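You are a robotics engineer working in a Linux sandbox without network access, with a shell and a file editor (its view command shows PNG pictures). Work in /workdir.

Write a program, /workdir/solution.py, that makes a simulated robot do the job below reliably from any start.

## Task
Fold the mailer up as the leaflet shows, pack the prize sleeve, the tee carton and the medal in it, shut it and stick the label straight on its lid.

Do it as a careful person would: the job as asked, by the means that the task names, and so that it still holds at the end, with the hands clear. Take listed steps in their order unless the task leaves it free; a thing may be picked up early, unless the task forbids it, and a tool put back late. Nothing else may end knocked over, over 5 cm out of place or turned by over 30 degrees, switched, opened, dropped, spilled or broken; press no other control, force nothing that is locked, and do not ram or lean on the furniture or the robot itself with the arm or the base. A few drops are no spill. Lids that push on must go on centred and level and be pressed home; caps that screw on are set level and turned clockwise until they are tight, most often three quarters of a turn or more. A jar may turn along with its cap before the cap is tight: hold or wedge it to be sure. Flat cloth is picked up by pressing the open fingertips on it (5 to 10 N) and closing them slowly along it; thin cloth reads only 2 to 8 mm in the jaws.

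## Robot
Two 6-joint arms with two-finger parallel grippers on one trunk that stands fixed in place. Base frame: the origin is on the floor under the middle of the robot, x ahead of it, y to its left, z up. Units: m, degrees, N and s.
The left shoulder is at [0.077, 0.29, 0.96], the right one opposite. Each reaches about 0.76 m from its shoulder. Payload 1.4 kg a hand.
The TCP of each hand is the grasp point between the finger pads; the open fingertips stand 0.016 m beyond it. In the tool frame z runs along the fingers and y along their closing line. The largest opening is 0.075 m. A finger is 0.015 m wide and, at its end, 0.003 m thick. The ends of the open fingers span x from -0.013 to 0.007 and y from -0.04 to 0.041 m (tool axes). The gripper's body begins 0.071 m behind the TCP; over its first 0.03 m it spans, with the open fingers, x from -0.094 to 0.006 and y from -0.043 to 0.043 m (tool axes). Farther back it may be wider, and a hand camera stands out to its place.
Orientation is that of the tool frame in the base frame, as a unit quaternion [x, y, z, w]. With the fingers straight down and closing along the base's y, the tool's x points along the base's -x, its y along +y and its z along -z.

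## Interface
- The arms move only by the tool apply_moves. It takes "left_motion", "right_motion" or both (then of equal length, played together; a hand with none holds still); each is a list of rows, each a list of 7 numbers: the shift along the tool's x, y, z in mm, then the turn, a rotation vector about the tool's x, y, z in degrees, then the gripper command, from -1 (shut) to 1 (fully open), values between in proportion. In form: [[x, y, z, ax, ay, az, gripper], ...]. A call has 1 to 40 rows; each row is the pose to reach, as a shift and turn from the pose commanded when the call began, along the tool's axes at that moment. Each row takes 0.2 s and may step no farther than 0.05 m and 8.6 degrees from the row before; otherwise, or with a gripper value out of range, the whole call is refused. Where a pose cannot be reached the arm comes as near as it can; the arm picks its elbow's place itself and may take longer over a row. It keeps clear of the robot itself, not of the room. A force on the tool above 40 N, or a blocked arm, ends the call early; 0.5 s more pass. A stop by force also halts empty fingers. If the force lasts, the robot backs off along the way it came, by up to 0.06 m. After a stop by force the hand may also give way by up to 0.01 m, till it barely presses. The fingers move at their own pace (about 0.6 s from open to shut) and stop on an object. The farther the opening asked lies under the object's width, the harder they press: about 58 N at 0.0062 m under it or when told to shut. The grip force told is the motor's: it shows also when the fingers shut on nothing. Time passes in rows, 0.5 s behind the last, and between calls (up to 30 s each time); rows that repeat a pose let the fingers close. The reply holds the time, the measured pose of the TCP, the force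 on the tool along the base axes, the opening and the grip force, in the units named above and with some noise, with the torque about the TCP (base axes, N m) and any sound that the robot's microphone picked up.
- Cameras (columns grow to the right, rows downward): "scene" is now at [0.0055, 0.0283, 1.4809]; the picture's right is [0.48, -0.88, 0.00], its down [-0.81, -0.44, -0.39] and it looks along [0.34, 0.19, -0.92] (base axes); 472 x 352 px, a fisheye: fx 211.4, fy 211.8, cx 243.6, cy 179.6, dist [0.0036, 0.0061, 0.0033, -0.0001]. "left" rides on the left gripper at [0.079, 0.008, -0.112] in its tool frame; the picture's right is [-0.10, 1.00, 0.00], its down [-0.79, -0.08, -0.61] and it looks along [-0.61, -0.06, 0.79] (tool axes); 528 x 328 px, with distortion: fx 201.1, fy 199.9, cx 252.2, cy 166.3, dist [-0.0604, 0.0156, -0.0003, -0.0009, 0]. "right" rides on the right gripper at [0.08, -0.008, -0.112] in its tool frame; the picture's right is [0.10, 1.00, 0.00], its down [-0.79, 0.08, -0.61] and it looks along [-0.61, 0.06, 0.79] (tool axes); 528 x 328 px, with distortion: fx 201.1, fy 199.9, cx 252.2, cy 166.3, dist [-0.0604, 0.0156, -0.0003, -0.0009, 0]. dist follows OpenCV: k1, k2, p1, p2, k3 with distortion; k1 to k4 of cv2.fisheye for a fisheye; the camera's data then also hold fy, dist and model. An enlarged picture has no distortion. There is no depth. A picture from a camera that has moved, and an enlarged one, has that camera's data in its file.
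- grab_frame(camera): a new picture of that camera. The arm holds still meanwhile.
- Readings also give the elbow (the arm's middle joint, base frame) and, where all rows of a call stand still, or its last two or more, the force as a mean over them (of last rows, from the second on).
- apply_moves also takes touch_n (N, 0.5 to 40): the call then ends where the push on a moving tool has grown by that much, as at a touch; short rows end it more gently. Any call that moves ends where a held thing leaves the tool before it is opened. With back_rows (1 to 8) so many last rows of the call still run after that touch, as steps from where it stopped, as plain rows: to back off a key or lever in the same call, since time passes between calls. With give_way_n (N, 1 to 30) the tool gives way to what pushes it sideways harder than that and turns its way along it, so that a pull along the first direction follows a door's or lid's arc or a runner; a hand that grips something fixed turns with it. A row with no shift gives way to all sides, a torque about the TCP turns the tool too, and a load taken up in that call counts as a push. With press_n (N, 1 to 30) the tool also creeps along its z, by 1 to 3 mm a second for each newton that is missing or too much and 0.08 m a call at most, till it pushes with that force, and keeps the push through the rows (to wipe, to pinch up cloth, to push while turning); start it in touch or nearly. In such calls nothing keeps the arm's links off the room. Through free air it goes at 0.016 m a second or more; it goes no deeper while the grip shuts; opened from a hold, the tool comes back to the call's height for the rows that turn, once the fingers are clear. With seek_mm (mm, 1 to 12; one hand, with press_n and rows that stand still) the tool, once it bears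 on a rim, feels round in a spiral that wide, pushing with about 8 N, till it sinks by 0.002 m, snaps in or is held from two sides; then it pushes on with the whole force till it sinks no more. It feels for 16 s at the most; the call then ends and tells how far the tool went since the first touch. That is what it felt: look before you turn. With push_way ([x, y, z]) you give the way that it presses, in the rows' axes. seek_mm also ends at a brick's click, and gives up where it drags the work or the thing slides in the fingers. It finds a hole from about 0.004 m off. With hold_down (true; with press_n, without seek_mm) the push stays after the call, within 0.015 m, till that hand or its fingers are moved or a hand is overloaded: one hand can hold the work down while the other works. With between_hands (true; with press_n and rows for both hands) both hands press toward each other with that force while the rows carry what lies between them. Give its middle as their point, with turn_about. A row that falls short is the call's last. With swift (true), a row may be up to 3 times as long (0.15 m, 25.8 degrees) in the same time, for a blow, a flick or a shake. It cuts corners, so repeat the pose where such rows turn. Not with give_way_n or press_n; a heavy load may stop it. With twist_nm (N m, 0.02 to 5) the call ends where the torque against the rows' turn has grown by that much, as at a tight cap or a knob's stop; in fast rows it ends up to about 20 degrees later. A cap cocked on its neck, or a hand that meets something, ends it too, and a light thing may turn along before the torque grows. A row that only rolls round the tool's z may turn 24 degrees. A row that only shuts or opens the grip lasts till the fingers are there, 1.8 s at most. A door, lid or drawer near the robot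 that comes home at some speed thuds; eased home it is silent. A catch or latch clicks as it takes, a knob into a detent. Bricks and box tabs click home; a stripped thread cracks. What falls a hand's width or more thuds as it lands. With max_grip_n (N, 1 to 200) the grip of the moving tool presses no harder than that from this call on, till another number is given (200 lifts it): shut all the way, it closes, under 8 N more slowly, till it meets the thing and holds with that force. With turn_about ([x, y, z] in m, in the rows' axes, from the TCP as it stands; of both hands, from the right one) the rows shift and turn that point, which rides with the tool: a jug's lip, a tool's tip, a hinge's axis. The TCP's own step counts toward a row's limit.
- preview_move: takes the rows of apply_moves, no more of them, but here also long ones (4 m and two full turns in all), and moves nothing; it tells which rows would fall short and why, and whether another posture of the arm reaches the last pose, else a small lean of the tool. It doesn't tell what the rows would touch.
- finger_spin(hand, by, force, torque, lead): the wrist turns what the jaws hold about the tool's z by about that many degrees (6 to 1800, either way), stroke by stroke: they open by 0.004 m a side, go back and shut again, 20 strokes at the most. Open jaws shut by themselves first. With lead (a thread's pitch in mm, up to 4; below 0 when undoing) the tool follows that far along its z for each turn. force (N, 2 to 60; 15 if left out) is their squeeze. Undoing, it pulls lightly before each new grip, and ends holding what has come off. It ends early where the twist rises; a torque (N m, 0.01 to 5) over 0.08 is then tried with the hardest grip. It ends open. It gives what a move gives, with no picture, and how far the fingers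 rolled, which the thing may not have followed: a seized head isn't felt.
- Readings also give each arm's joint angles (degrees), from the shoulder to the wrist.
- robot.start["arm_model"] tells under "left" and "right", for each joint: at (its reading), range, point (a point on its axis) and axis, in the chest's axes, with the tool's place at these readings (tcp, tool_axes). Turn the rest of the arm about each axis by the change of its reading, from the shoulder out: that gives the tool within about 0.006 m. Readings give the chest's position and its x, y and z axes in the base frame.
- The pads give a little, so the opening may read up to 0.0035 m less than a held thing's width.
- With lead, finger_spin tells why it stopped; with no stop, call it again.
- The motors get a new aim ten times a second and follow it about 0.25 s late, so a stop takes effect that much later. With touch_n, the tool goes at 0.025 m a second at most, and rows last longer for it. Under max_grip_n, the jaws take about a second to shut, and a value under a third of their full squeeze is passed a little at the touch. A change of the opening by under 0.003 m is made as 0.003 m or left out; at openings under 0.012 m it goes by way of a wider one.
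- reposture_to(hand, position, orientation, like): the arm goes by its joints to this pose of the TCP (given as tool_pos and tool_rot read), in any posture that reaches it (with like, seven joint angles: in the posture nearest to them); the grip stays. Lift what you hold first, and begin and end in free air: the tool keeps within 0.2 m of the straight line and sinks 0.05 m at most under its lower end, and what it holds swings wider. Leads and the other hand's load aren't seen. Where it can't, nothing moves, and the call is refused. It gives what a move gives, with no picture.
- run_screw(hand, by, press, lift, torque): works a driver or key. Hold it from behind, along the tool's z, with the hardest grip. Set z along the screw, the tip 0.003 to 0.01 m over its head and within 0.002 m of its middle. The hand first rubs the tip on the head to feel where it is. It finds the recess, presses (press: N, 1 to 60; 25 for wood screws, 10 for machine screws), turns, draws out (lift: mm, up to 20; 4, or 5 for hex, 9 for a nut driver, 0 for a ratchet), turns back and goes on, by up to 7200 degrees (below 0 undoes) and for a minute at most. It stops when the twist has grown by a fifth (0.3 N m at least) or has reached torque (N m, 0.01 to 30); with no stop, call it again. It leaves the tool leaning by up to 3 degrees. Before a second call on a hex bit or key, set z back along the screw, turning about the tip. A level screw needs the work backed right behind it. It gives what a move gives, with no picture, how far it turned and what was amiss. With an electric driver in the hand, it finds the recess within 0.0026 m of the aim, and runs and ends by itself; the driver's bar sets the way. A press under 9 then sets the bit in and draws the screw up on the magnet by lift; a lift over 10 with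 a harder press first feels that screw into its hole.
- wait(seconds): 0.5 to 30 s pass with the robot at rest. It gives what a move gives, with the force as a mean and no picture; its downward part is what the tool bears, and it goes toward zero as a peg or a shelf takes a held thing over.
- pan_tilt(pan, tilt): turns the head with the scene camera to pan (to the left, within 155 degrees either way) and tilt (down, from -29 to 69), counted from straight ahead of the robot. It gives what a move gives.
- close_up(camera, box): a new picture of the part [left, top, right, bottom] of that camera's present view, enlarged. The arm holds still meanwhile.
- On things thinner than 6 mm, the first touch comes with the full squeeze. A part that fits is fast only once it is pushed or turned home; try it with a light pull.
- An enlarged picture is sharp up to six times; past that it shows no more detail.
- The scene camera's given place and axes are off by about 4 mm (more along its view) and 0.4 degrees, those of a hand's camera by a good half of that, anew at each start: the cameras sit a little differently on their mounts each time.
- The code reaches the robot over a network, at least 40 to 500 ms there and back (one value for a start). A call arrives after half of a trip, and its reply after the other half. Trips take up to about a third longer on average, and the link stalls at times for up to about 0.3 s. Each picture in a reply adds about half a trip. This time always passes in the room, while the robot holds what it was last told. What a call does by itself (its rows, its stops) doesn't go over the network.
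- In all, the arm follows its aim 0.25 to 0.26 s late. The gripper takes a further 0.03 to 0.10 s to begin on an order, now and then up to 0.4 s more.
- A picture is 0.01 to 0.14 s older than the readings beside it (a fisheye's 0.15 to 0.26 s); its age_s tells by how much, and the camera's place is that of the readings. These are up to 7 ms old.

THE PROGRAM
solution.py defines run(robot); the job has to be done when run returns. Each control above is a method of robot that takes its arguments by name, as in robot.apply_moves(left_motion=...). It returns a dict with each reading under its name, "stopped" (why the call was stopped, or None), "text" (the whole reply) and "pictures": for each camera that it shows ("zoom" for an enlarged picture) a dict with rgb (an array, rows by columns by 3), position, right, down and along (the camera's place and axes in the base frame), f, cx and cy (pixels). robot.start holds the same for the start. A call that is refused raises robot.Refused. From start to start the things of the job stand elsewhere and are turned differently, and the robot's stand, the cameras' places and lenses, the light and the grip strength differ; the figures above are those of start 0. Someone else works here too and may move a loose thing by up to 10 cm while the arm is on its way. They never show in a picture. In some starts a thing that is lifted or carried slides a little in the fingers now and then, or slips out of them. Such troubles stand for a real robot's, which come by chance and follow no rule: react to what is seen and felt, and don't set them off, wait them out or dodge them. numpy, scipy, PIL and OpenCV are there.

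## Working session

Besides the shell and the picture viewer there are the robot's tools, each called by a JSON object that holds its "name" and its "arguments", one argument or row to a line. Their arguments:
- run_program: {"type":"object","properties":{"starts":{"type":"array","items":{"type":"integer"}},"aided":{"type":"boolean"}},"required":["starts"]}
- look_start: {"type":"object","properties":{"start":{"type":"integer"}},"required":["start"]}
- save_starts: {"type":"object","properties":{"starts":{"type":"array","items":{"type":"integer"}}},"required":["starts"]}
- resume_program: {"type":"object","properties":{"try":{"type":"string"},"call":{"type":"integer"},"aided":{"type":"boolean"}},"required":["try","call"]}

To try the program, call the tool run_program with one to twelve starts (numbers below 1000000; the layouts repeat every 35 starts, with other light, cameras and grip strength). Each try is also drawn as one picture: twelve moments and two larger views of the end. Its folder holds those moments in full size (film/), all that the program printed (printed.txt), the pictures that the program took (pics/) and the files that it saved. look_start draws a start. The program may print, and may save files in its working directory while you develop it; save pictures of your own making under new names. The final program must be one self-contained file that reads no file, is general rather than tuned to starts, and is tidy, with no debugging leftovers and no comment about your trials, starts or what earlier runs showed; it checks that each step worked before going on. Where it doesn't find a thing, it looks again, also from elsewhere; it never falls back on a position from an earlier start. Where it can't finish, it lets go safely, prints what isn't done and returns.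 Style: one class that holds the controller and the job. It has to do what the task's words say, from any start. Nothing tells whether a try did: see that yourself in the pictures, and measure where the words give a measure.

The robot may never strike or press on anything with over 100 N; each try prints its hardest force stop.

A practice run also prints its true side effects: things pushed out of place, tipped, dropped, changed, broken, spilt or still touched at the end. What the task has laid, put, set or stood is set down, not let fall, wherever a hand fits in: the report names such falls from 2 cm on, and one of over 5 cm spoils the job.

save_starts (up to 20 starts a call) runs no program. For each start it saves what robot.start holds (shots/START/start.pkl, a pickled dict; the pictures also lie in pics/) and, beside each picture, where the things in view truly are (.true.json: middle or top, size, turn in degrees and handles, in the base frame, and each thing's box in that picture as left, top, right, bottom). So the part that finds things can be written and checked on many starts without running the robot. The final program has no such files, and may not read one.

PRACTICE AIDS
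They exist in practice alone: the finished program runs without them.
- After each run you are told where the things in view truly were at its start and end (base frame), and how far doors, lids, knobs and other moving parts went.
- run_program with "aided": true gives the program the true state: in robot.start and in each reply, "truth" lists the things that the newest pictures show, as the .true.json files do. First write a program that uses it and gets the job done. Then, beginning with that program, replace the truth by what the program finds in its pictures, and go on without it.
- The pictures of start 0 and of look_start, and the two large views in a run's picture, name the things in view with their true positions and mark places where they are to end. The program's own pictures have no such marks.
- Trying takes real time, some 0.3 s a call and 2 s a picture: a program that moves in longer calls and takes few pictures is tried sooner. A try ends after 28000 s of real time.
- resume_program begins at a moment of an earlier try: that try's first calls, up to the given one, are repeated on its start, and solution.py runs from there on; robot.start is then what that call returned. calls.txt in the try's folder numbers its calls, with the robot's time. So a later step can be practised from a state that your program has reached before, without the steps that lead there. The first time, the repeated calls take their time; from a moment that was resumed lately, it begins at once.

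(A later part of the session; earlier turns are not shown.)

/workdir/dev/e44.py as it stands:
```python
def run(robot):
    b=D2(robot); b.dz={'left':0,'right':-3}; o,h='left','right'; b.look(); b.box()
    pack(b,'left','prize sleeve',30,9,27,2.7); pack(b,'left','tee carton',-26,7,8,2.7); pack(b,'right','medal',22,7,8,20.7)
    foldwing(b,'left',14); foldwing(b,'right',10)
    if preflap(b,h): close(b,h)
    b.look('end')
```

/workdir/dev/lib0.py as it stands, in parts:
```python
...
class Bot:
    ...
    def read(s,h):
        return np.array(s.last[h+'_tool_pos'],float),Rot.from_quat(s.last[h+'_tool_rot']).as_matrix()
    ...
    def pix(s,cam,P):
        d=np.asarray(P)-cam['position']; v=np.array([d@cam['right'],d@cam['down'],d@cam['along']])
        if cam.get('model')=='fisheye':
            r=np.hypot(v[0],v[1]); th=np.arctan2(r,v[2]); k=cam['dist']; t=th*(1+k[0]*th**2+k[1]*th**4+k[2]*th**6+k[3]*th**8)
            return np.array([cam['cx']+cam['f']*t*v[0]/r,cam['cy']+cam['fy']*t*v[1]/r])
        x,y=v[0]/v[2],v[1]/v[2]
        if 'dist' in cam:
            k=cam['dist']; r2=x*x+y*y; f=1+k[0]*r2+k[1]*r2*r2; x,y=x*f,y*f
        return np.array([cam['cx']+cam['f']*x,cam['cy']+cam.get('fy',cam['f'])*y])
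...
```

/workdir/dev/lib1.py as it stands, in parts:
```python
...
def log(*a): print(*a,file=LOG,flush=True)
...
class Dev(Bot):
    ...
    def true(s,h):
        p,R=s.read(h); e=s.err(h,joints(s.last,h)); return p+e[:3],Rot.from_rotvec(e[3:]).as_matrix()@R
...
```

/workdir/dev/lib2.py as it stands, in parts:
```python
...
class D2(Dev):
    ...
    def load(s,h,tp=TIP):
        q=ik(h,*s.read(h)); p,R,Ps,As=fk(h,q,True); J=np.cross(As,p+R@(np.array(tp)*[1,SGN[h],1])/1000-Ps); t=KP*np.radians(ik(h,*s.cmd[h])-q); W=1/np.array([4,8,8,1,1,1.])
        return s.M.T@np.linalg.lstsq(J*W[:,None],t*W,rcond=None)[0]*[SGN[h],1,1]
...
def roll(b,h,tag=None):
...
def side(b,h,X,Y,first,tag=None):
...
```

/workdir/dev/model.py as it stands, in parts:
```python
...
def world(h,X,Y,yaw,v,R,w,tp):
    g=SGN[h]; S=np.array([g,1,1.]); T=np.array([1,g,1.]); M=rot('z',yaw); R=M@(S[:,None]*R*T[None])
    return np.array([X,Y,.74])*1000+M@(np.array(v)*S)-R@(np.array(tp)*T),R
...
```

View /workdir/t.png

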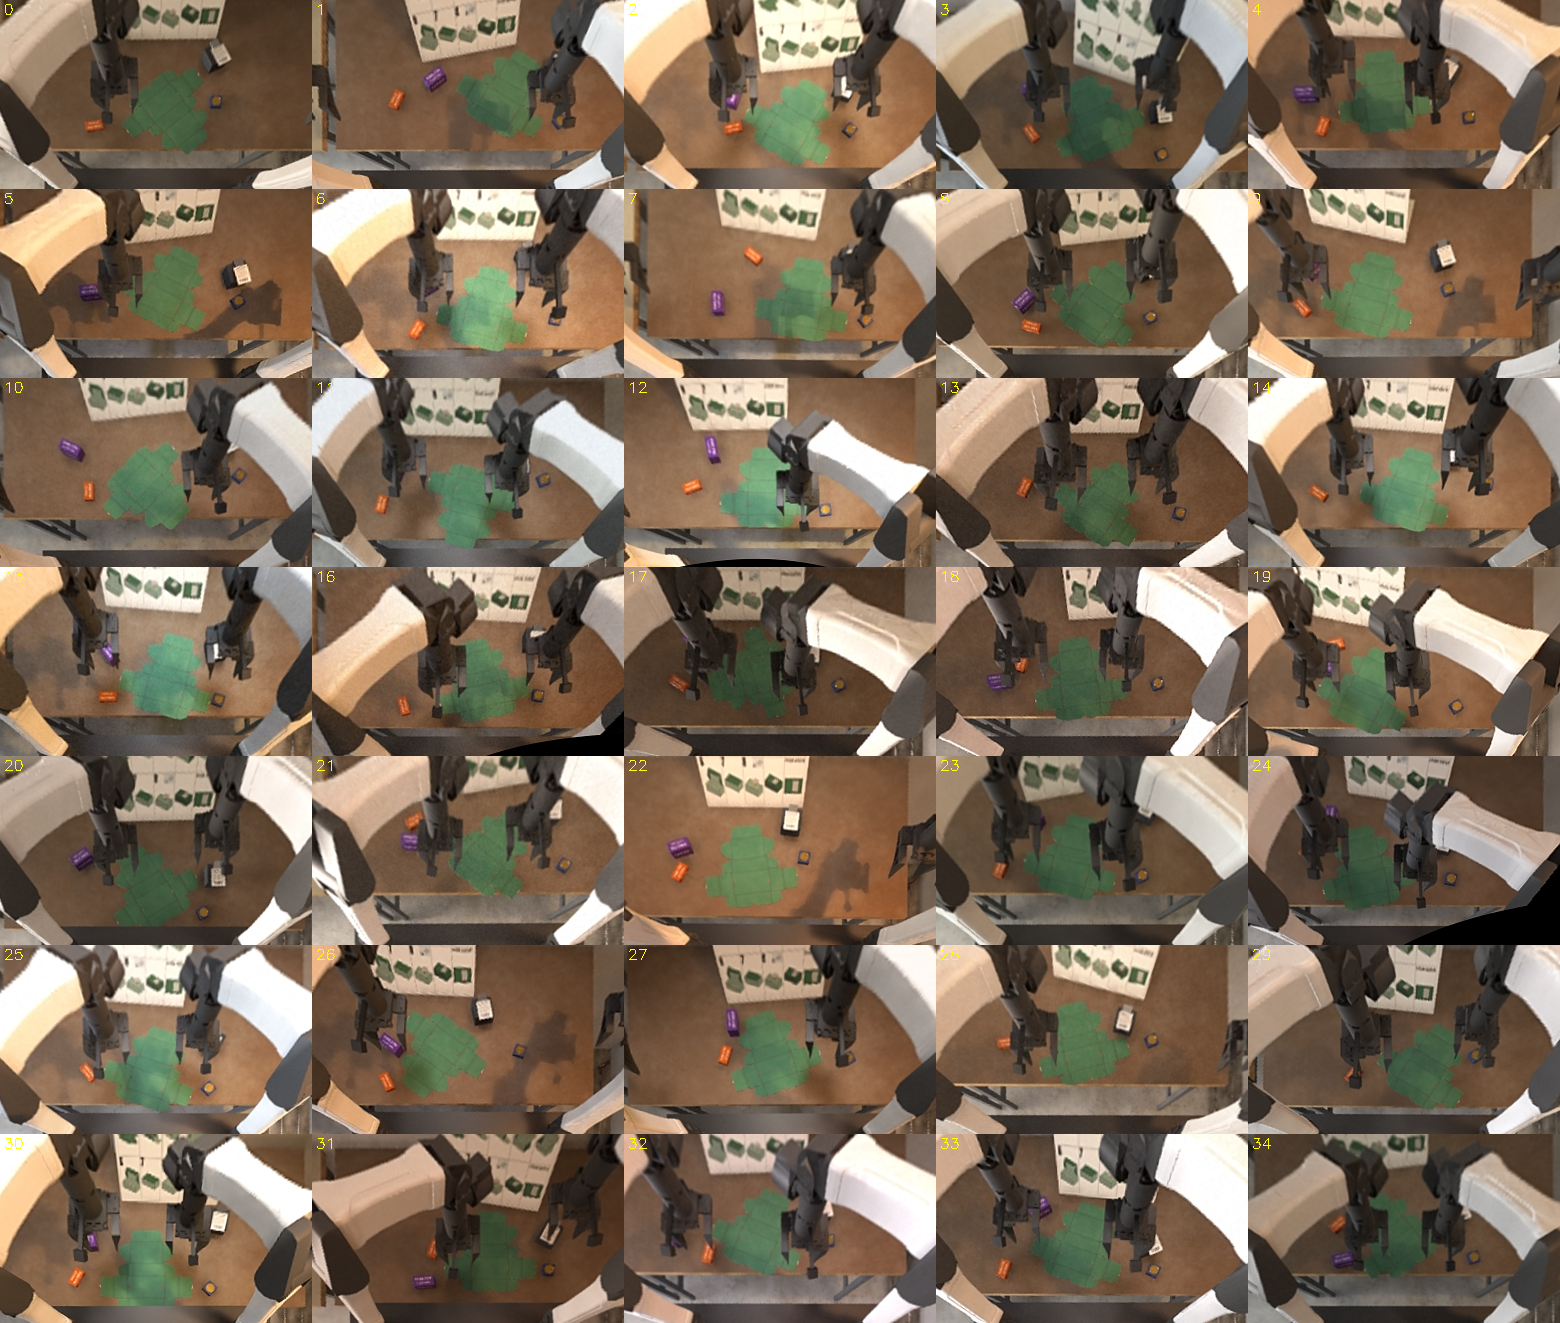

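```bash
mkdir -p /workdir/src; cd /workdir/src; cat > a_base.py <<'E'
"""Fold up the mailer, pack the three prizes, shut the lid and stick the label on it.

Lengths are in mm and angles in degrees; world axes are the base's, with z counted from the table top.
A place is (x, y, yaw) on the table. Hand poses are given in the frame of a place as the right hand needs
them, and are mirrored in x for the left hand.
"""
from collections import namedtuple

import cv2
import numpy as np
from scipy.spatial.transform import Rotation

HANDS = ('left', 'right')
SIDE = {'left': -1, 'right': 1}
OTHER = {'left': 'right', 'right': 'left'}
X, Y, Z = np.eye(3)
TABLE = 740 * Z


# ---------------------------------------------------------------- geometry

def sin(angle):
    return np.sin(np.radians(angle))


def cos(angle):
    return np.cos(np.radians(angle))


def atan(y, x):
    return np.degrees(np.arctan2(y, x))


def norm(vectors):
    return np.linalg.norm(vectors, axis=-1)


def wrap(angle, period=360):
    return (angle + period / 2) % period - period / 2


def turn(axis, angle):
    """Rotation matrix about a unit axis; an array of angles gives a stack of them."""
    skew = np.array([[0, -axis[2], axis[1]], [axis[2], 0, -axis[0]], [-axis[1], axis[0], 0]])
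    angle = np.asarray(angle)[..., None, None]
    return np.eye(3) + sin(angle) * skew + (1 - cos(angle)) * (skew @ skew)


def matrix_of(vector):
    return Rotation.from_rotvec(np.radians(vector)).as_matrix()


def vector_of(matrix):
    return np.degrees(Rotation.from_matrix(matrix).as_rotvec())


def to_world(place, points):
    return np.asarray(points) @ turn(Z, place[2]).T + (place[0], place[1], 0)


def to_local(place, points):
    return (np.asarray(points) - (place[0], place[1], 0)) @ turn(Z, place[2])


def through(keys, step):
    """Values that lead from the first key through the others, no more than a step apart."""
    keys = np.array(keys, float)
    return [value for a, b in zip(keys, keys[1:]) for value in np.linspace(a, b, int(np.max(abs(b - a)) / step) + 2)[1:]]


# ---------------------------------------------------------------- the arms

JOINT_RANGE = np.array([[-148, -88, 20, -88, 2, -118], [173, 118, 162, 88, 178, 118]])
STIFFNESS = np.radians([80, 80, 80, 10, 10, 10]) * 1000  # N mm a degree
LINK_WEIGHTS = 9.81 * np.array([1.2, 0.9, 0.45, 0.4, 0.7])
CAMERA_MOUNT = np.array([80, 0, -112])
ARM_ERRORS = 15  # the entries of the error model that concern the fingers; the rest concern the camera
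ERROR_MEAN = np.r_[[0] * 6, 0.08, 0.12, 0.6, 1.1, [0] * 11]
ERROR_SPREAD = np.r_[[2] * 6, 0.06, 0.08, 0.6, 0.8, 7, 7, 4, 0.4, 0.8, [3] * 3, [0.3] * 3]


def forward(hand, q):
    """TCP, tool axes, and a point on and the direction of each joint's axis."""
    s = SIDE[hand]
    pivots = np.array([(60, 220), (80, 220), (80, 484), (325, 544), (399, 544), (399, 544), (565.3, 500)])
    pivots = np.insert(pivots, 1, -300 * s, axis=1)
    axes, tool = np.array([Z * s, Y, Y, Y, -Z * s, X * s]), turn(Y, 90)
    for i, angle in enumerate(q - np.array([0, 0, 90, 0, 90, 0])):
        rot = turn(axes[i], angle)
        pivots[i:], axes[i:], tool = (pivots[i:] - pivots[i]) @ rot.T + pivots[i], axes[i:] @ rot.T, rot @ tool
    return pivots[6], tool, pivots[:6], axes


def wrist_of(tcp, tool):
    return tcp - 44 * tool[..., 0] - 166.3 * tool[..., 2]


def inverse(hand, tcp, tool):
    """Joint angles for a tool pose, or a stack of them; a pose too far off gives an elbow out of range."""
    s, upper, fore = SIDE[hand], 264, np.hypot(245, 60)
    wrist = wrist_of(tcp, tool) - (60, -300 * s, 220)
    azimuth = atan(wrist[..., 1], wrist[..., 0])
    local = turn(Z, -azimuth) @ tool
    yaw = np.degrees(np.arcsin(np.clip(local[..., 1, 2], -1, 1)))
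    pitch = atan(-local[..., 2, 2], local[..., 0, 2])
    out, up = norm(wrist[..., :2]) - 20 - 74 * cos(pitch), wrist[..., 2] + 74 * sin(pitch)
    stretch = (out ** 2 + up ** 2 - upper ** 2 - fore ** 2) / (2 * upper * fore)
    bend = np.degrees(np.arccos(np.clip(stretch, -1, 1))) - 100 * np.maximum(stretch - 1, 0)
    shoulder = atan(out, up) - atan(fore * sin(bend), upper + fore * cos(bend))
    elbow = bend + atan(60, 245)
    rest = turn(Z, -yaw) @ turn(Y, -pitch) @ local
    return np.stack([s * azimuth, shoulder, elbow, wrap(pitch - shoulder - elbow + 90), 90 - s * yaw,
                     s * atan(rest[..., 2, 1], rest[..., 1, 1])], -1)


def reach_margin(hand, tcp, tool):
    """Degrees left to the nearest joint limit, or the like for the room between hand and trunk."""
    q, wrist = inverse(hand, tcp, tool), wrist_of(tcp, tool)
    margin = np.minimum(q - JOINT_RANGE[0], JOINT_RANGE[1] - q).min(-1)
    for point in (wrist, wrist + 90 * tool[..., 2]):
        margin = np.minimum(margin, 0.4 * (norm(np.maximum(abs(point) - (0, 80, 80), 0)) - 210))
    return margin


def error_basis(hand, q):
    """True less read tool pose (shift, turn) for a unit of each joint offset, sag, base and camera error."""
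    tcp, tool, pivots, axes = forward(hand, q)

    def twist(axis, point):
        return np.r_[np.radians(np.cross(axis, tcp - point)), axis]

    centres = np.vstack([(pivots[1:4] + pivots[2:5]) / 2, pivots[4] + np.outer([10, 70], tool[:, 2])])
    joints = [twist(axis, pivot) for axis, pivot in zip(axes, pivots)]
    sag = [joints[i] * (LINK_WEIGHTS[i - 1:] @ np.cross(Z, centres[i - 1:] - pivots[i]) @ axes[i]) / 1000
           for i in range(1, 5)]
    base = [*np.eye(6)[:3], twist(X, pivots[1]), twist(Y, pivots[1])]
    camera = [np.r_[axis, 0, 0, 0] for axis in tool.T] + [twist(axis, tcp + tool @ CAMERA_MOUNT) for axis in tool.T]
    return np.array(joints + sag + base + camera).T


def hand_spheres(width):
    """Centres (tool axes) and radii of balls that make up a hand."""
    fingers = [(x, s * (width / 2 + r / 2), 16 - back, r) for s in (-1, 1)
               for back, r in ((5, 7), (20, 9), (40, 13), (64, 18)) for x in (7 - r / 2, r / 2 - 13 - 0.7 * back)]
    body = [(x, y, -90, 26) for x in (-74, -44, -14) for y in (-22, 22)] + [(-44, 0, z, 40) for z in (-130, -166, -200)]
    balls = np.array(fingers + body + [(18, 0, -126, 15), (44, 0, -126, 15), (84, 0, -118, 30)])
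    return balls[:, :3], balls[:, 3]


# ---------------------------------------------------------------- the things

CARD = 2.7
EAR = [(80, 52), (88, 54.5), (124, 55.5), (124, 88), (99.5, 102.5), (80, 104)]
FLAP = [(66.5, 200.6), (66.5, 228), (64.5, 238), (59.5, 245), (52, 250), (43, 251.5)]
FRONT = [(0, -96), (7, -98.5), (10.5, -106), (80, -106), (80, -104), (80, -52), (80, -49)]
BACK = [(80, 49), (80, 52), (80, 104), (80, 106.3), (72, 106.3)]
LID = [(72, 106.3), (72, 108), (72, 194), (72, 200.6), (66.5, 200.6)]


def both_halves(half):
    return half + [(-x, y) for x, y in half[::-1] if x]


# name: parent, a point on the crease, outline in the flat blank; those from 'outer' on are there twice
PANELS = {
    'floor': (None, None, both_halves([(83.3, -49), (83.3, 49)])),
    'front': ('floor', -49 * Y, both_halves(FRONT)),
    'back': ('floor', 49 * Y, both_halves(BACK)),
    'lid': ('back', 106.3 * Y, both_halves(LID)),
    'flap': ('lid', 200.6 * Y, both_halves(FLAP)),
    'outer': ('floor', 83.3 * X, [(83.3, -50.3), (140.3, -50.3), (140.3, 50.3), (83.3, 50.3)]),
    'top': ('outer', 140.3 * X, [(140.3, -46.3), (147.2, -46.3), (147.2, 46.3), (140.3, 46.3)]),
    'inner': ('top', 147.2 * X, [(147.2, -46.3), (201, -43.3), (201, 43.3), (147.2, 46.3)]),
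    'front ear': ('front', 80 * X, [(x, -y) for x, y in EAR[::-1]]),
    'back ear': ('back', 80 * X, EAR),
    'wing': ('lid', 72 * X, [(72, 108), (90, 115), (103, 126), (119, 148), (119, 177), (72, 194)]),
}
MIDDLE_PANELS = list(PANELS)[:5]
SIZES = {'sleeve': (43, 88, 43), 'tee carton': (40, 76, 18), 'medal': (50, 50, 18), 'block': (84, 80, 64)}
ITEMS = ('sleeve', 'tee carton', 'medal')
LABEL = np.array(both_halves([(28, -36), (28, 36)]))
BLOCK_BEHIND_LABEL = 27 * Y


def crease(panel, hand):
    """Name of a panel's fold angle on that hand's side."""
    return panel if panel in MIDDLE_PANELS else f'{hand} {panel}'


def panel_frame(panel, folds):
    """Rotation and shift that take a panel from the flat blank to where these fold angles put it."""
    parent, hinge, _ = PANELS[panel]
    if parent is None:
        return np.eye(3), CARD / 2 * Z
    rot, shift = panel_frame(parent, folds)
    own = turn(np.array([hinge[1], -hinge[0], 0]) / norm(hinge), folds.get(panel, 0))
    return rot @ own, shift + rot @ (hinge - own @ hinge)


def on_panel(panel, folds, point):
    rot, shift = panel_frame(panel, folds)
    return rot @ point + shift


def panel_faces(panel):
    """The two printed faces of a flat panel and the faces of its cut edges, all wound anticlockwise."""
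    outline = np.insert(np.array(PANELS[panel][2], float), 2, 0, axis=1)
    hinges = [hinge for name, (parent, hinge, _) in PANELS.items() if parent and panel in (name, parent)]
    up = CARD / 2 * Z
    faces = [(outline + up, 1), (outline[::-1] - up, 1)]
    for a, b in zip(outline, np.roll(outline, -1, 0)):
        if not any(np.allclose(abs(np.array([a, b]) @ hinge), hinge @ hinge) for hinge in hinges):
            faces.append((np.array([a - up, b - up, b + up, a + up]), 0))
    return faces


FACES = {panel: panel_faces(panel) for panel in PANELS}


def mailer_solids(place, folds):
    """Each panel's faces (corners, whether printed) in the world."""
    solids = []
    for hand in HANDS:
        own = {panel: folds.get(crease(panel, hand), 0) for panel in PANELS}
        axes = turn(Z, place[2]) * (SIDE[hand], 1, 1)
        for panel in PANELS:
            if hand == 'right' or panel not in MIDDLE_PANELS:
                rot, shift = panel_frame(panel, own)
                rot, shift = (axes @ rot).T, axes @ shift + (place[0], place[1], 0)
                solids.append([(face[::SIDE[hand]] @ rot + shift, printed) for face, printed in FACES[panel]])
    return solids


def cuboid_solids(place, size, base=0):
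    low = to_world(place, [(x * size[0] / 2, y * size[1] / 2, base) for x, y in both_halves([(1, -1), (1, 1)])])
    high = low + size[2] * Z
    return [[(high, 1)] + [(np.array([low[i - 1], low[i], high[i], high[i - 1]]), 1) for i in range(4)]]


def cuboid_distance(place, size, points):
    beyond = abs(to_local(place, points)) - (size[0] / 2, size[1] / 2, size[2])
    return norm(np.maximum(beyond, 0)) + np.minimum(beyond.max(-1), 0)


E
cat > b_vision.py <<'E'
# ---------------------------------------------------------------- seeing

View = namedtuple('View', 'rgb seen eye corner pitch')  # a picture laid out on the table top


def project(camera, points):
    offset = (np.asarray(points) + TABLE) / 1000 - camera['position']
    x, y, z = (offset @ camera[axis] for axis in ('right', 'down', 'along'))
    k = camera.get('dist', np.zeros(5))
    if camera.get('model') == 'fisheye':
        radius = np.hypot(x, y) + 1e-9
        angle = np.arctan2(radius, z)
        scale = angle * np.polyval([*k[::-1], 1], angle ** 2) / radius
        x, y = x * scale, y * scale
    else:
        x, y = x / np.maximum(z, 1e-3), y / np.maximum(z, 1e-3)
        r2 = np.minimum(x * x + y * y, 4)
        scale = 1 + k[0] * r2 + k[1] * r2 ** 2 + np.clip(2 * (k[2] * y + k[3] * x), -0.1, 0.1)
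        x, y = x * scale + k[3] * r2, y * scale + k[2] * r2
    return np.stack([camera['cx'] + camera['f'] * x, camera['cy'] + camera.get('fy', camera['f']) * y], -1)


def top_view(camera, centre, radius, pitch, spheres):
    """Resample a picture on the table top; what the robot's spheres hide counts as not seen."""
    count, eye = int(radius / pitch / 16 + 1) * 32, camera['position'] * 1000 - TABLE
    corner = np.asarray(centre[:2]) - count * pitch / 2
    steps = (np.arange(count) + 0.5) * pitch
    grid = np.stack([*np.meshgrid(corner[0] + steps, corner[1] + steps), np.zeros((count, count))], -1)
    pixels = np.clip(project(camera, grid), -10, 5000).astype(np.float32)
    rgb = cv2.remap(camera['rgb'].astype(np.float32), pixels[..., 0], pixels[..., 1], cv2.INTER_LINEAR)
    inside = ((pixels > 1) & (pixels < np.array(camera['rgb'].shape[1::-1]) - 2)).all(-1)
    rays, (centres, radii) = grid[2::4, 2::4] - eye, spheres
    tangent = norm(centres - eye) ** 2 - radii ** 2
    hidden = (rays / norm(rays)[..., None] @ (centres - eye)[tangent > 0].T > np.sqrt(tangent[tangent > 0])).any(-1)
    return View(rgb, np.float32(inside & ~hidden.repeat(4, 0).repeat(4, 1)), eye, corner, pitch)


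def shadow(eye, points):
    """Where the rays from the eye through the points meet the table."""
    points = np.asarray(points, float)
    return eye[:2] + (points[..., :2] - eye[:2]) * eye[2] / np.maximum(eye[2] - points[..., 2:], 10)


def shrink(image, factor):
    return cv2.resize(image, None, fx=1 / factor, fy=1 / factor, interpolation=cv2.INTER_AREA)


def colour_map(view, thing):
    """How much each pixel looks like the thing, from 0 to 1."""
    red, green, blue = np.moveaxis(cv2.GaussianBlur(view.rgb, (0, 0), 0.6), -1, 0) + 4

    def above(a, b, ratio, softness):
        return np.clip(np.log(a / b / ratio) / softness + 0.5, 0, 1)

    brown = (view.seen > 0) & (red > 1.15 * green) & (green > blue)
    table = [np.median(channel[brown]) if brown.any() else 100 for channel in (red, green, blue)]
    red, green, blue = red / table[0], green / table[1], blue / table[2]
    if thing == 'mailer':
        return above(green, red, 1.36, 0.4) * above(green, blue, 0.7, 0.1)
    if thing == 'sleeve':
        return above(blue, green, 1.6, 0.4) * above(red, green, 0.85, 0.1)
    if thing == 'tee carton':
        return above(red, green, 1.3, 0.25) * above(red, blue, 1.3, 0.2)
    if thing == 'medal':
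        return above(blue, red, 1.9, 0.5) * above(blue, green, 1.4, 0.1) * above(green, red, 1.2, 0.1)
    return above(blue, 1, 2.1, 0.3) * above(blue, red, 1.15, 0.1) * above(green, red, 0.95, 0.1)


def render(view, solids, coarse):
    """The share of each pixel, at a coarser pitch, that the solids' printed faces cover."""
    fine = 4
    canvas = np.zeros((len(view.seen) // coarse * fine,) * 2, np.uint8)
    for solid in sorted(solids, key=lambda faces: -norm(faces[0][0].mean(0) - view.eye)):
        for face, printed in solid:
            corners = (shadow(view.eye, face) - view.corner) * fine / coarse / view.pitch - 0.5
            if cv2.contourArea(corners.astype(np.float32), oriented=True) > 0:
                cv2.fillPoly(canvas, [np.round(corners * 16).astype(np.int32)], 255 * printed, shift=4)
    return shrink(canvas, fine) / np.float32(255)


def search(view, colour, solids_at, near, yaws, coarse):
    """The place, among these yaws and all shifts in view, at which a shape covers its colour best."""
    vote = shrink((2 * colour - 1) * view.seen, coarse)
    half, found = len(vote) // 2, []
    for yaw in yaws:
        score = cv2.matchTemplate(np.pad(vote, half), render(view, solids_at((*near[:2], yaw)), coarse), cv2.TM_CCORR)
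        _, best, _, shift = cv2.minMaxLoc(score)
        found.append((best, *(near[:2] + (np.array(shift) - half) * coarse * view.pitch), yaw))
    return np.array(max(found)[1:])


def fit(view, colour, solids_for, guess, spread, unit, levels, start=None):
    """Refine a shape's parameters from coarse to fine; unit is the change of each that shifts it about 1 mm.

    Gives the parameters, what the picture tells about them, and the share of the shape that does not match.
    """
    guess, prior = np.array(guess, float), np.diag(np.asarray(spread, float) ** -2)
    values = guess.copy() if start is None else np.array(start, float)
    for coarse in levels:
        seen, target, steps = shrink(view.seen, coarse), shrink(colour, coarse), np.diag(unit) * coarse * view.pitch / 2

        def misfit(parameters):
            return cv2.GaussianBlur((render(view, solids_for(parameters), coarse) - target) * seen ** 2, (0, 0), 1).ravel()

        slopes = np.array([(misfit(values + step) - misfit(values - step)) / (2 * step.sum()) for step in steps], float)
        information = slopes @ slopes.T
        for _ in range(3):
            values -= np.linalg.solve(information + prior, slopes @ misfit(values) + prior @ (values - guess))
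    shape = render(view, solids_for(values), 1)
    around = cv2.dilate(shape, np.ones((int(16 / view.pitch) | 1,) * 2)) * view.seen
    return values, information, (abs(shape - colour) * around).sum() / ((shape * view.seen).sum() + 1e-6) + (around.sum() < 50)


E
cat > /tmp/a.py <<'E'
import pickle,json,time
for f in ('a_base','b_vision'): exec(open(f'/workdir/src/{f}.py').read())
np.set_printoptions(precision=1,suppress=True,linewidth=200)
def jq(r,h): return np.delete(r[h+'_joint angles'],2)
def spheres(r):
    C=[];Rr=[]
    for h in HANDS:
        tcp,tool,piv,_=forward(h,jq(r,h)); c,rad=hand_spheres(r[h+'_width']*1000); C+=[c@tool.T+tcp,np.array(through(piv[1:5],40))]; Rr+=[rad+8,np.full(len(C[-1]),65)]
    return np.vstack(C),np.concatenate(Rr)
for s in range(35):
    r=pickle.load(open(f'/workdir/shots/{s}/start.pkl','rb')); c=r['pictures']['scene']; t0=time.time()
    if s==0:
        for h in HANDS: q=jq(r,h); p,R,_,_=forward(h,q); print(p+TABLE,r[h+'_tool_pos'],inverse(h,p,R)-q)
    T={t['name']:t for t in json.load(open(f'/workdir/shots/{s}/pics/000_scene.true.json'))['things']}
    v=top_view(c,(420,0),400,3,spheres(r)); col=colour_map(v,'mailer'); f=lambda p:mailer_solids(p,{})
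    p=search(v,col,f,np.array([420,0]),range(-180,180,8),4); p,I,bad=fit(v,col,f,p,[30,30,20],[1,1,.4],[4,2,1])
    m=T.get('mailer'); print(s,p,None if m is None else p-[m['centre'][0]*1000,m['centre'][1]*1000,m['yaw']],round(bad,2),round(time.time()-t0,1))
E
python3 /tmp/a.py
```

```text
[309.1 123.7 985.6] [0.3091, 0.1233, 0.9856] [ 0. -0. -0.  0.  0.  0.]
[ 258.5 -468.9 1012.3] [0.2581, -0.4689, 1.0125] [-0.  0. -0.  0. -0.  0.]
0 [487.5 -30.  128.4] [-0.5 -1.   0.4] 0.05 0.5
1 [ 476.1 -139.7 -121.1] [ 4.1  1.3 -0.1] 0.06 0.4
2 [ 348.5  -31.8 -120.5] [5.5 5.2 0.5] 0.05 0.4
3 [357.7 -39.7 -67.7] [4.7 5.3 0.3] 0.05 0.4
4 [465.8  85.6 -84. ] [7.8 8.6 0. ] 0.05 0.4
5 [ 445.7  -23.9 -118. ] [ 1.7  5.1 -0. ] 0.05 0.3
6 [ 345.3  -59.1 -104.2] [ 7.3 -3.1 -0.2] 0.05 0.3
7 [383.8 -93.9 -99.6] [-0.2  6.1 -0.6] 0.05 0.2
8 [ 388.2   -0.2 -124.3] [14.2 -0.2 -0.3] 0.04 0.3
9 [ 407.9  167.5 -105.6] [8.9 3.5 0.4] 0.05 0.3
10 [485.3  68.4 135.5] [-5.7 -2.6  0.5] 0.05 0.2
11 [435.7 -21.1  75. ] [-3.3  5.9 -0. ] 0.05 0.2
12 [383.8  63.4 -90.8] [-0.2  7.4  0.2] 0.04 0.3
13 [ 333.5  -16.7 -122.6] [-9.5 -1.7 -0.6] 0.04 0.4
14 [ 384.1    1.6 -107.4] [-3.9  3.6 -0.4] 0.06 0.2
15 [ 393.   -38.8 -105.7] [ 5.   0.2 -0.7] 0.07 0.2
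16 [373.5 -74.4 -77.4] [ 2.5  4.6 -0.4] 0.04 0.3
17 [474.6  68.4  16.3] [7.6 5.4 0.3] 0.08 0.3
18 [376.9  49.7 -81.8] [0.9 8.7 0.2] 0.04 0.4
19 [ 333.6  189.6 -114.5] [-0.4 -1.4 -0.5] 0.05 0.4
20 [303.8  -4.7 -59.5] [-7.2 -0.7  0.5] 0.06 0.4
21 [ 465.8  -63.7 -128.5] [ 7.8 -1.7  0.5] 0.06 0.4
22 [383.9 126.8 -83.4] [ 2.9 -0.2 -0.4] 0.05 0.4
23 [ 427.3  102.3 -103.7] [ 6.3 13.3  0.3] 0.06 0.3
24 [377.5 158.9 -78.6] [ 1.5 -0.1  0.4] 0.04 0.2
25 [ 327.4   39.8 -108.8] [ 4.4  4.8 -0.8] 0.05 0.4
26 [500.9 102.6  54.6] [ 7.9  3.6 -0.4] 0.04 0.4
27 [398.7  16.8 -71.1] [ 6.7 -4.2  0.9] 0.05 0.2
28 [443.1  34.6 -75.3] [-4.9  1.6 -0.3] 0.05 0.2
29 [ 351.8  -69.9 -121.4] [-4.2 -0.9 -0.4] 0.05 0.2
30 [264.7  43.4 -90.5] [-4.3  4.4  0.5] 0.08 0.2
31 [349.1 -95.4 -90.9] [ 0.1 13.6  0.1] 0.07 0.2
32 [ 449.1  109.  -112.7] [-2.9  3.   0.3] 0.05 0.2
33 [ 389.5   72.8 -109.9] [3.5 7.8 0.1] 0.04 0.2
34 [445.8   5.  -55.7] [-10.2  -3.    0.3] 0.07 0.2
```

```bash
cd /workdir; cat > /tmp/a.py <<'E'
import pickle,json,time
for f in ('a_base','b_vision'): exec(open(f'/workdir/src/{f}.py').read())
np.set_printoptions(precision=1,suppress=True,linewidth=200)
def jq(r,h): return np.delete(r[h+'_joint angles'],2)
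def spheres(r):
    C=[];Rr=[]
    for h in HANDS:
        tcp,tool,piv,_=forward(h,jq(r,h)); c,rad=hand_spheres(r[h+'_width']*1000); C+=[c@tool.T+tcp,np.array(through(piv[1:5],40))]; Rr+=[rad+8,np.full(len(C[-1]),65)]
    return np.vstack(C),np.concatenate(Rr)
for s in (12,14):
    out,T=pickle.load(open(f'dev/pnp{s}.pkl','rb')); m=T['mailer']; place=[m['centre'][0]*1000,m['centre'][1]*1000,m['yaw']]
    blank=mailer_solids(place,{})
    for H in HANDS:
        A=np.diag(ERROR_SPREAD**-2.); bb=A@ERROR_MEAN; w=ERROR_MEAN.copy(); print(s,H)
        for h,c,r,cmd,x,ok,q,n in out:
            if h!=H: continue
            t0=time.time(); tcp=np.array(r[h+'_tool_pos'])*1000-TABLE; B=error_basis(h,jq(r,h)); y0=B@w
            R=matrix_of(y0[3:]); cam=dict(c,position=(tcp+y0[:3]+R@(c['position']*1000-TABLE-tcp)+TABLE)/1000,**{k:R@c[k] for k in('right','down','along')})
            v=top_view(cam,to_world(place,70*Y),260,1,spheres(r)); col=colour_map(v,'mailer')
            def f(y):
                R=matrix_of(y[3:]); o=tcp+y0[:3]
                return [[((face-o-y[:3])@R+o,p) for face,p in so] for so in blank]
            y,I,bad=fit(v,col,f,np.zeros(6),[20]*3+[6]*3,[1]*3+[.25]*3,[16,16,8,4,2,1])
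            y=y+y0; p=np.array(r[h+'_tool_pos']); dR=Rotation.from_rotvec(x[:3]).as_matrix(); ref=np.r_[(c['position']+x[3:]+dR@(p-c['position'])-p)*1000,np.degrees(x[:3])]
            C=np.linalg.inv(I+np.eye(6)*1e-4)+np.diag([.5]*3+[.15]*3)**2
            print(ok.sum(),f'{bad:.2f}','innov',y-y0,'vs edge',y-ref,'sd',np.sqrt(np.diag(C))[:3],round(time.time()-t0,1))
            if bad<.12:
                W=np.linalg.inv(C); A=A+B.T@W@B; bb=bb+B.T@W@y; w=np.linalg.solve(A,bb)
        with np.printoptions(precision=2): print(w)
E
python3 /tmp/a.py | cut -c1-150
```

```text
12 left
150 0.03 innov [ 3.1 -8.7  4.6 -1.6 -2.   0.7] vs edge [-0.1  0.1  1.3  0.1  0.1  0. ] sd [0.5 0.5 0.6] 0.6
128 0.03 innov [ 1.7  3.1  2.8 -1.  -0.4 -0.8] vs edge [ 0.9  1.8  0.9 -0.4  0.2 -0.3] sd [0.5 0.6 0.5] 0.5
123 0.06 innov [-4.3 -1.  -0.5  1.5 -0.5  0.2] vs edge [-3.6 -1.9  0.5  0.4 -1.5  0.1] sd [0.5 0.6 0.5] 0.6
140 0.04 innov [ 3.3  1.7  0.8 -0.2  0.7  0.2] vs edge [-0.3 -0.   1.4 -0.1 -0.  -0.1] sd [0.5 0.6 0.5] 0.5
70 0.18 innov [-2.7 22.5 10.8 -3.9  0.3  0.5] vs edge [-5.2 15.4 11.9 -4.  -1.3  0.8] sd [1.3 1.3 1.2] 0.3
145 0.12 innov [-4.6  0.5 -0.6  0.2 -1.5 -0.3] vs edge [-9.  -2.3 -2.8  0.5 -3.   0.3] sd [0.5 0.6 0.5] 0.3
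88 0.07 innov [ 6.5  7.7  5.3 -0.   2.5 -0.4] vs edge [-11.1  28.  -15.  -10.   -3.6   0.3] sd [0.9 0.9 0.7] 0.3
107 0.05 innov [-4.2  5.6  0.4 -1.3 -0.7 -0.2] vs edge [-5.8  3.9  4.1 -1.  -0.9 -0.3] sd [0.6 0.8 0.7] 0.3
54 0.08 innov [ 8.3 -0.9  5.2  0.5  0.7  0.2] vs edge [ 7.2 -4.4  4.3  1.5  1.6  0.5] sd [1.4 1.6 1.3] 0.3
135 0.10 innov [-2.7  0.8 -0.7 -0.  -0.7  0.3] vs edge [-4.2 -1.2  1.1  0.1 -1.2  0. ] sd [0.6 0.6 0.6] 0.3
98 0.02 innov [ 1.2  2.6 -2.5 -1.3 -0.2 -0.7] vs edge [ 0.1  0.8  0.5 -0.2 -0.   0. ] sd [0.6 0.7 0.5] 0.5
108 0.03 innov [ 4.2  1.8  1.2 -0.6  0.3 -0.3] vs edge [ 0.7  0.   1.  -0.1  0.1  0.1] sd [0.6 0.8 0.6] 0.5
103 0.05 innov [ 1.  -0.5  0.8  0.2  0.3 -0.2] vs edge [-0.3 -1.   1.5  0.4 -0.1  0.1] sd [0.6 0.6 0.5] 0.4
118 0.03 innov [2.5 0.5 0.2 0.1 0.4 0.3] vs edge [ 0.1 -0.5  0.7  0.1 -0.   0.1] sd [0.5 0.5 0.5] 0.5
60 0.02 innov [-5.3  0.4 -5.7 -0.5 -0.9 -0.3] vs edge [-5.4 -2.3 -4.4 -0.3 -0.8 -0.1] sd [1.2 1.3 1.3] 0.5
85 0.02 innov [1.3 0.6 2.6 1.1 0.5 0. ] vs edge [-0.7 -1.2  2.8  0.9  0.1  0.2] sd [0.6 0.8 0.6] 0.5
[ 0.77 -0.3  -0.09 -1.24  0.94  1.08  0.05  0.04  0.82  1.45 -2.25  5.7   1.04 -0.52 -0.1  -2.57 -0.36  4.78  0.16 -0.43 -0.02]
12 right
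73 0.25 innov [ 4.4  6.5 11.1 -3.7  0.1 -0.3] vs edge [ 1.7  7.   5.5 -6.5  0.4 -0.2] sd [0.6 0.6 0.6] 0.4
156 0.04 innov [ 4.8  2.3  9.4  3.1 -1.7 -0.9] vs edge [ 0.1  0.2 -0.7  0.2 -0.2  0. ] sd [0.5 0.5 0.5] 0.3
133 0.05 innov [ 2.3 -4.4 -3.8 -0.7  0.3  0.1] vs edge [ 1.4 -1.5 -0.2  0.4  0.1  0.1] sd [0.5 0.6 0.5] 0.3
142 0.05 innov [ 0.3 -0.8  0.4  0.2  0.   0.2] vs edge [ 1.  -1.2 -0.3  0.3  0.   0.2] sd [0.5 0.5 0.5] 0.3
122 0.05 innov [ 0.2  0.1 -0.5 -0.  -0.1 -0.2] vs edge [ 0.6 -0.5  0.6  0.1  0.  -0.2] sd [0.5 0.5 0.5] 0.3
117 0.05 innov [ 0.1 -1.9 -0.3  0.   0.  -0.1] vs edge [ 0.2 -0.9 -0.   0.2 -0.1  0. ] sd [0.5 0.6 0.5] 0.3
120 0.03 innov [-2.9 -2.   0.2 -0.5 -0.5 -0.2] vs edge [-0.4  0.9  0.7 -0.5 -0.3 -0.2] sd [0.5 0.6 0.5] 0.3
148 0.07 innov [-2.6  2.8  0.5 -0.8 -0.7 -0.2] vs edge [-0.8  1.8 -0.7 -0.5 -0.6 -0.3] sd [0.5 0.5 0.5] 0.3
175 0.04 innov [ 1.2 -2.6 -0.1  0.  -0.  -0.2] vs edge [ 0.8 -0.2  0.4 -0.1  0.2 -0. ] sd [0.5 0.5 0.5] 0.3
157 0.03 innov [ 2.  -1.   0.9  0.  -0.  -0.2] vs edge [-0.4 -0.7  0.   0.1 -0.1 -0. ] sd [0.5 0.6 0.6] 0.3
170 0.06 innov [ 0.6 -0.9  0.1  0.4  0.1  0.1] vs edge [ 0.6 -0.5  0.1  0.1  0.   0.1] sd [0.5 0.5 0.5] 0.3
148 0.05 innov [-0.7  0.3  0.4 -0.2  0.2 -0.1] vs edge [ 0.2 -0.4  0.9 -0.1 -0.1  0. ] sd [0.5 0.5 0.6] 0.3
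158 0.03 innov [-0.7 -2.   0.2  0.  -0.  -0.2] vs edge [-0.2  0.8  0.4 -0.2 -0.  -0.2] sd [0.5 0.6 0.5] 0.3
73 0.13 innov [-5.7  3.9 -0.3 -2.4 -1.8 -0.7] vs edge [-2.3  2.8  1.4 -2.5 -1.7 -0.8] sd [0.5 0.5 0.5] 0.3
75 0.15 innov [-2.5  1.9 -0.3 -0.9 -0.4 -0.4] vs edge [-0.8  2.6  1.5 -1.7 -0.4 -0.4] sd [0.6 0.6 0.6] 0.3
148 0.05 innov [-1.   2.6  0.1 -0.2 -0.1  0.1] vs edge [-0.3  0.3  0.5 -0.2 -0.1 -0.2] sd [0.5 0.5 0.5] 0.3
[-1.32 -1.44  0.2   0.03 -2.65 -1.2   0.1   0.17  0.73  1.05 -2.47  3.08 -5.36 -0.11 -1.26 -0.46 -1.66  1.02 -0.17 -0.06  0.01]
14 left
164 0.04 innov [ -5.6 -12.9  10.6  -4.8  -3.3   2. ] vs edge [-0.1 -0.3  2.3  0.2  0.2  0.1] sd [0.5 0.6 0.6] 0.3
128 0.06 innov [-0.8  0.5  0.2 -0.  -0.6 -0.6] vs edge [ 0.6  0.7  0.8 -0.2  0.1 -0.1] sd [0.6 0.6 0.6] 0.4
192 0.05 innov [-1.4  0.9 -2.4 -0.5 -0.8 -0.1] vs edge [-0.1  0.9  1.  -0.  -0.  -0. ] sd [0.5 0.6 0.6] 0.5
178 0.04 innov [-1.2 -0.1  4.1  0.2 -0.3  0. ] vs edge [ 1.1  1.2  4.   0.3  0.1 -0.1] sd [0.6 0.5 0.6] 0.5
144 0.04 innov [-1.1 -0.7 -1.4  0.  -0.   0.2] vs edge [ 0.3  0.3  1.9  0.1  0.3 -0. ] sd [0.6 0.5 0.6] 0.5
172 0.08 innov [-8.1  2.8 -0.8 -1.  -2.3  1. ] vs edge [-8.1  3.5  0.5 -0.8 -2.3  0.7] sd [0.5 0.5 0.6] 0.5
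118 0.06 innov [ 6.2  4.2 -2.6 -1.1 -0.1  0. ] vs edge [-0.3 -0.7  1.1  0.2 -0.   0.2] sd [0.5 0.7 0.5] 0.5
169 0.05 innov [ 1.8  0.1 -2.2 -0.4  0.1 -0.1] vs edge [ 0.2  1.2  0.4 -0.3 -0.  -0.2] sd [0.5 0.6 0.5] 0.6
156 0.05 innov [ 1.3  0.7 -1.5 -0.5 -0.2 -0.3] vs edge [ 0.3  1.4  0.8 -0.3  0.1 -0.2] sd [0.6 0.7 0.5] 0.4
133 0.03 innov [-0.3 -1.9  0.1  0.4  0.5  0.1] vs edge [-1.2  0.1  1.3  0.1 -0.   0.2] sd [0.6 0.6 0.6] 0.3
125 0.04 innov [ 0.6 -2.9  0.6  0.5  0.2  0.4] vs edge [-1.  -1.4  2.3  0.4  0.1  0.3] sd [0.5 0.6 0.6] 0.3
139 0.06 innov [ 0.2  2.5 -1.  -0.7 -0.   0. ] vs edge [-2.   0.9  1.3 -0.3 -0.5 -0. ] sd [0.6 0.6 0.5] 0.4
150 0.07 innov [-2.4  1.3 -0.2 -0.1 -0.4  0.3] vs edge [-1.7  1.2  1.  -0.1 -0.8  0.3] sd [0.5 0.6 0.5] 0.5
136 0.02 innov [ 0.1 -2.3 -0.4  0.1  0.5 -0.1] vs edge [ 0.5 -1.2  1.9  0.4  0.3  0.1] sd [0.6 0.6 0.5] 0.5
151 0.03 innov [  3.9 -14.2  -6.4  -0.2   0.6  -2.2] vs edge [ 1.8  0.9 -0.3 -0.1  0.3 -0.3] sd [0.5 0.5 0.6] 0.5
150 0.04 innov [ 0.4 -9.2 -4.2 -0.4  0.5 -1.8] vs edge [ 1.9  0.9 -0.1 -0.1  0.3 -0.3] sd [0.5 0.5 0.6] 0.5
[ 0.47 -5.93  4.45 -4.7   0.38  2.17  0.35 -0.08  1.21  2.65 -6.62  0.03 -3.65 -1.01 -1.13 -2.   -2.78  4.38 -0.18 -0.25  0.01]
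14 right
135 0.05 innov [ 5.8  0.4  4.4  1.2  1.2 -2.7] vs edge [ 0.7 -0.2  0.8 -0.1  0.2  0. ] sd [0.5 0.6 0.5] 0.5
135 0.03 innov [-1.9  3.1  1.7  0.6 -0.   0.6] vs edge [-0.2 -0.7  0.5  0.1 -0.1  0. ] sd [0.6 0.6 0.5] 0.5
137 0.06 innov [-1.1  0.1  0.5  0.7 -0.2  0.4] vs edge [ 1.1 -2.7 -0.5  0.6 -0.   0.3] sd [0.5 0.5 0.5] 0.5
108 0.06 innov [0.  0.5 1.8 0.2 0.  0.3] vs edge [ 1.4 -2.   0.1  0.4  0.4  0.3] sd [0.5 0.5 0.5] 0.5
123 0.05 innov [-0.2 -0.3 -0.4 -0.5 -0.1 -0.4] vs edge [ 0.2 -0.4  0.5 -0.1  0.   0.1] sd [0.5 0.5 0.5] 0.4
123 0.03 innov [-3.3  0.5 -0.3 -0.3 -1.1 -0.3] vs edge [-2.1  0.1  0.8 -0.2 -0.8 -0.2] sd [0.6 0.6 0.5] 0.3
166 0.04 innov [-2.   1.   0.1 -0.1 -0.4 -0.1] vs edge [ 1.1 -0.2  0.4 -0.1  0.2  0.1] sd [0.5 0.5 0.5] 0.3
168 0.05 innov [ 1.3 -2.4 -0.8  0.4 -0.2 -0.3] vs edge [ 0.3 -0.8  0.3  0.1  0.   0.1] sd [0.5 0.5 0.5] 0.3
148 0.04 innov [ 0.6  1.7  1.2 -0.5  0.4 -0. ] vs edge [ 0.4  0.7  2.  -0.4  0.3 -0.1] sd [0.5 0.6 0.6] 0.3
167 0.08 innov [-0.7  0.2  0.9  0.1  0.   0.1] vs edge [ 0.7 -0.8  0.5  0.1  0.2  0.1] sd [0.5 0.5 0.5] 0.3
153 0.04 innov [ 0.3 -0.5 -1.3  0.1  0.   0. ] vs edge [ 1.2 -0.9 -0.1  0.1  0.1  0.3] sd [0.5 0.5 0.5] 0.3
147 0.04 innov [ 0.5 -3.2  0.1  0.  -0.2 -0.2] vs edge [-0.2 -0.2  0.6 -0.  -0.1  0. ] sd [0.6 0.6 0.5] 0.3
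83 0.10 innov [-3.5  0.5 -0.9  0.5 -0.7 -0.3] vs edge [-0.2 -0.6  0.   0.2 -0.2 -0.2] sd [0.6 0.6 0.6] 0.3
77 0.16 innov [-2.5 -1.2 -0.4 -0.2 -1.2 -0.7] vs edge [-1.3  0.   0.8 -0.5 -0.7 -0.4] sd [0.6 0.6 0.6] 0.5
178 0.06 innov [0.4 1.2 0.1 0.  0.1 0.3] vs edge [ 1.2 -0.8  1.   0.   0.4  0.1] sd [0.5 0.5 0.5] 0.4
117 0.02 innov [ 1.2  2.9  3.3 -0.7  0.4  0.1] vs edge [ 0.6 -0.2  0.8 -0.1  0.2 -0. ] sd [0.6 0.5 0.7] 0.5
[-0.56  1.16 -0.19  0.93 -2.72  1.9   0.05  0.09  0.79  1.16  5.45 -4.06 -0.57  0.1  -1.79 -3.25  0.39  1.38 -0.1  -0.07  0.03]
```

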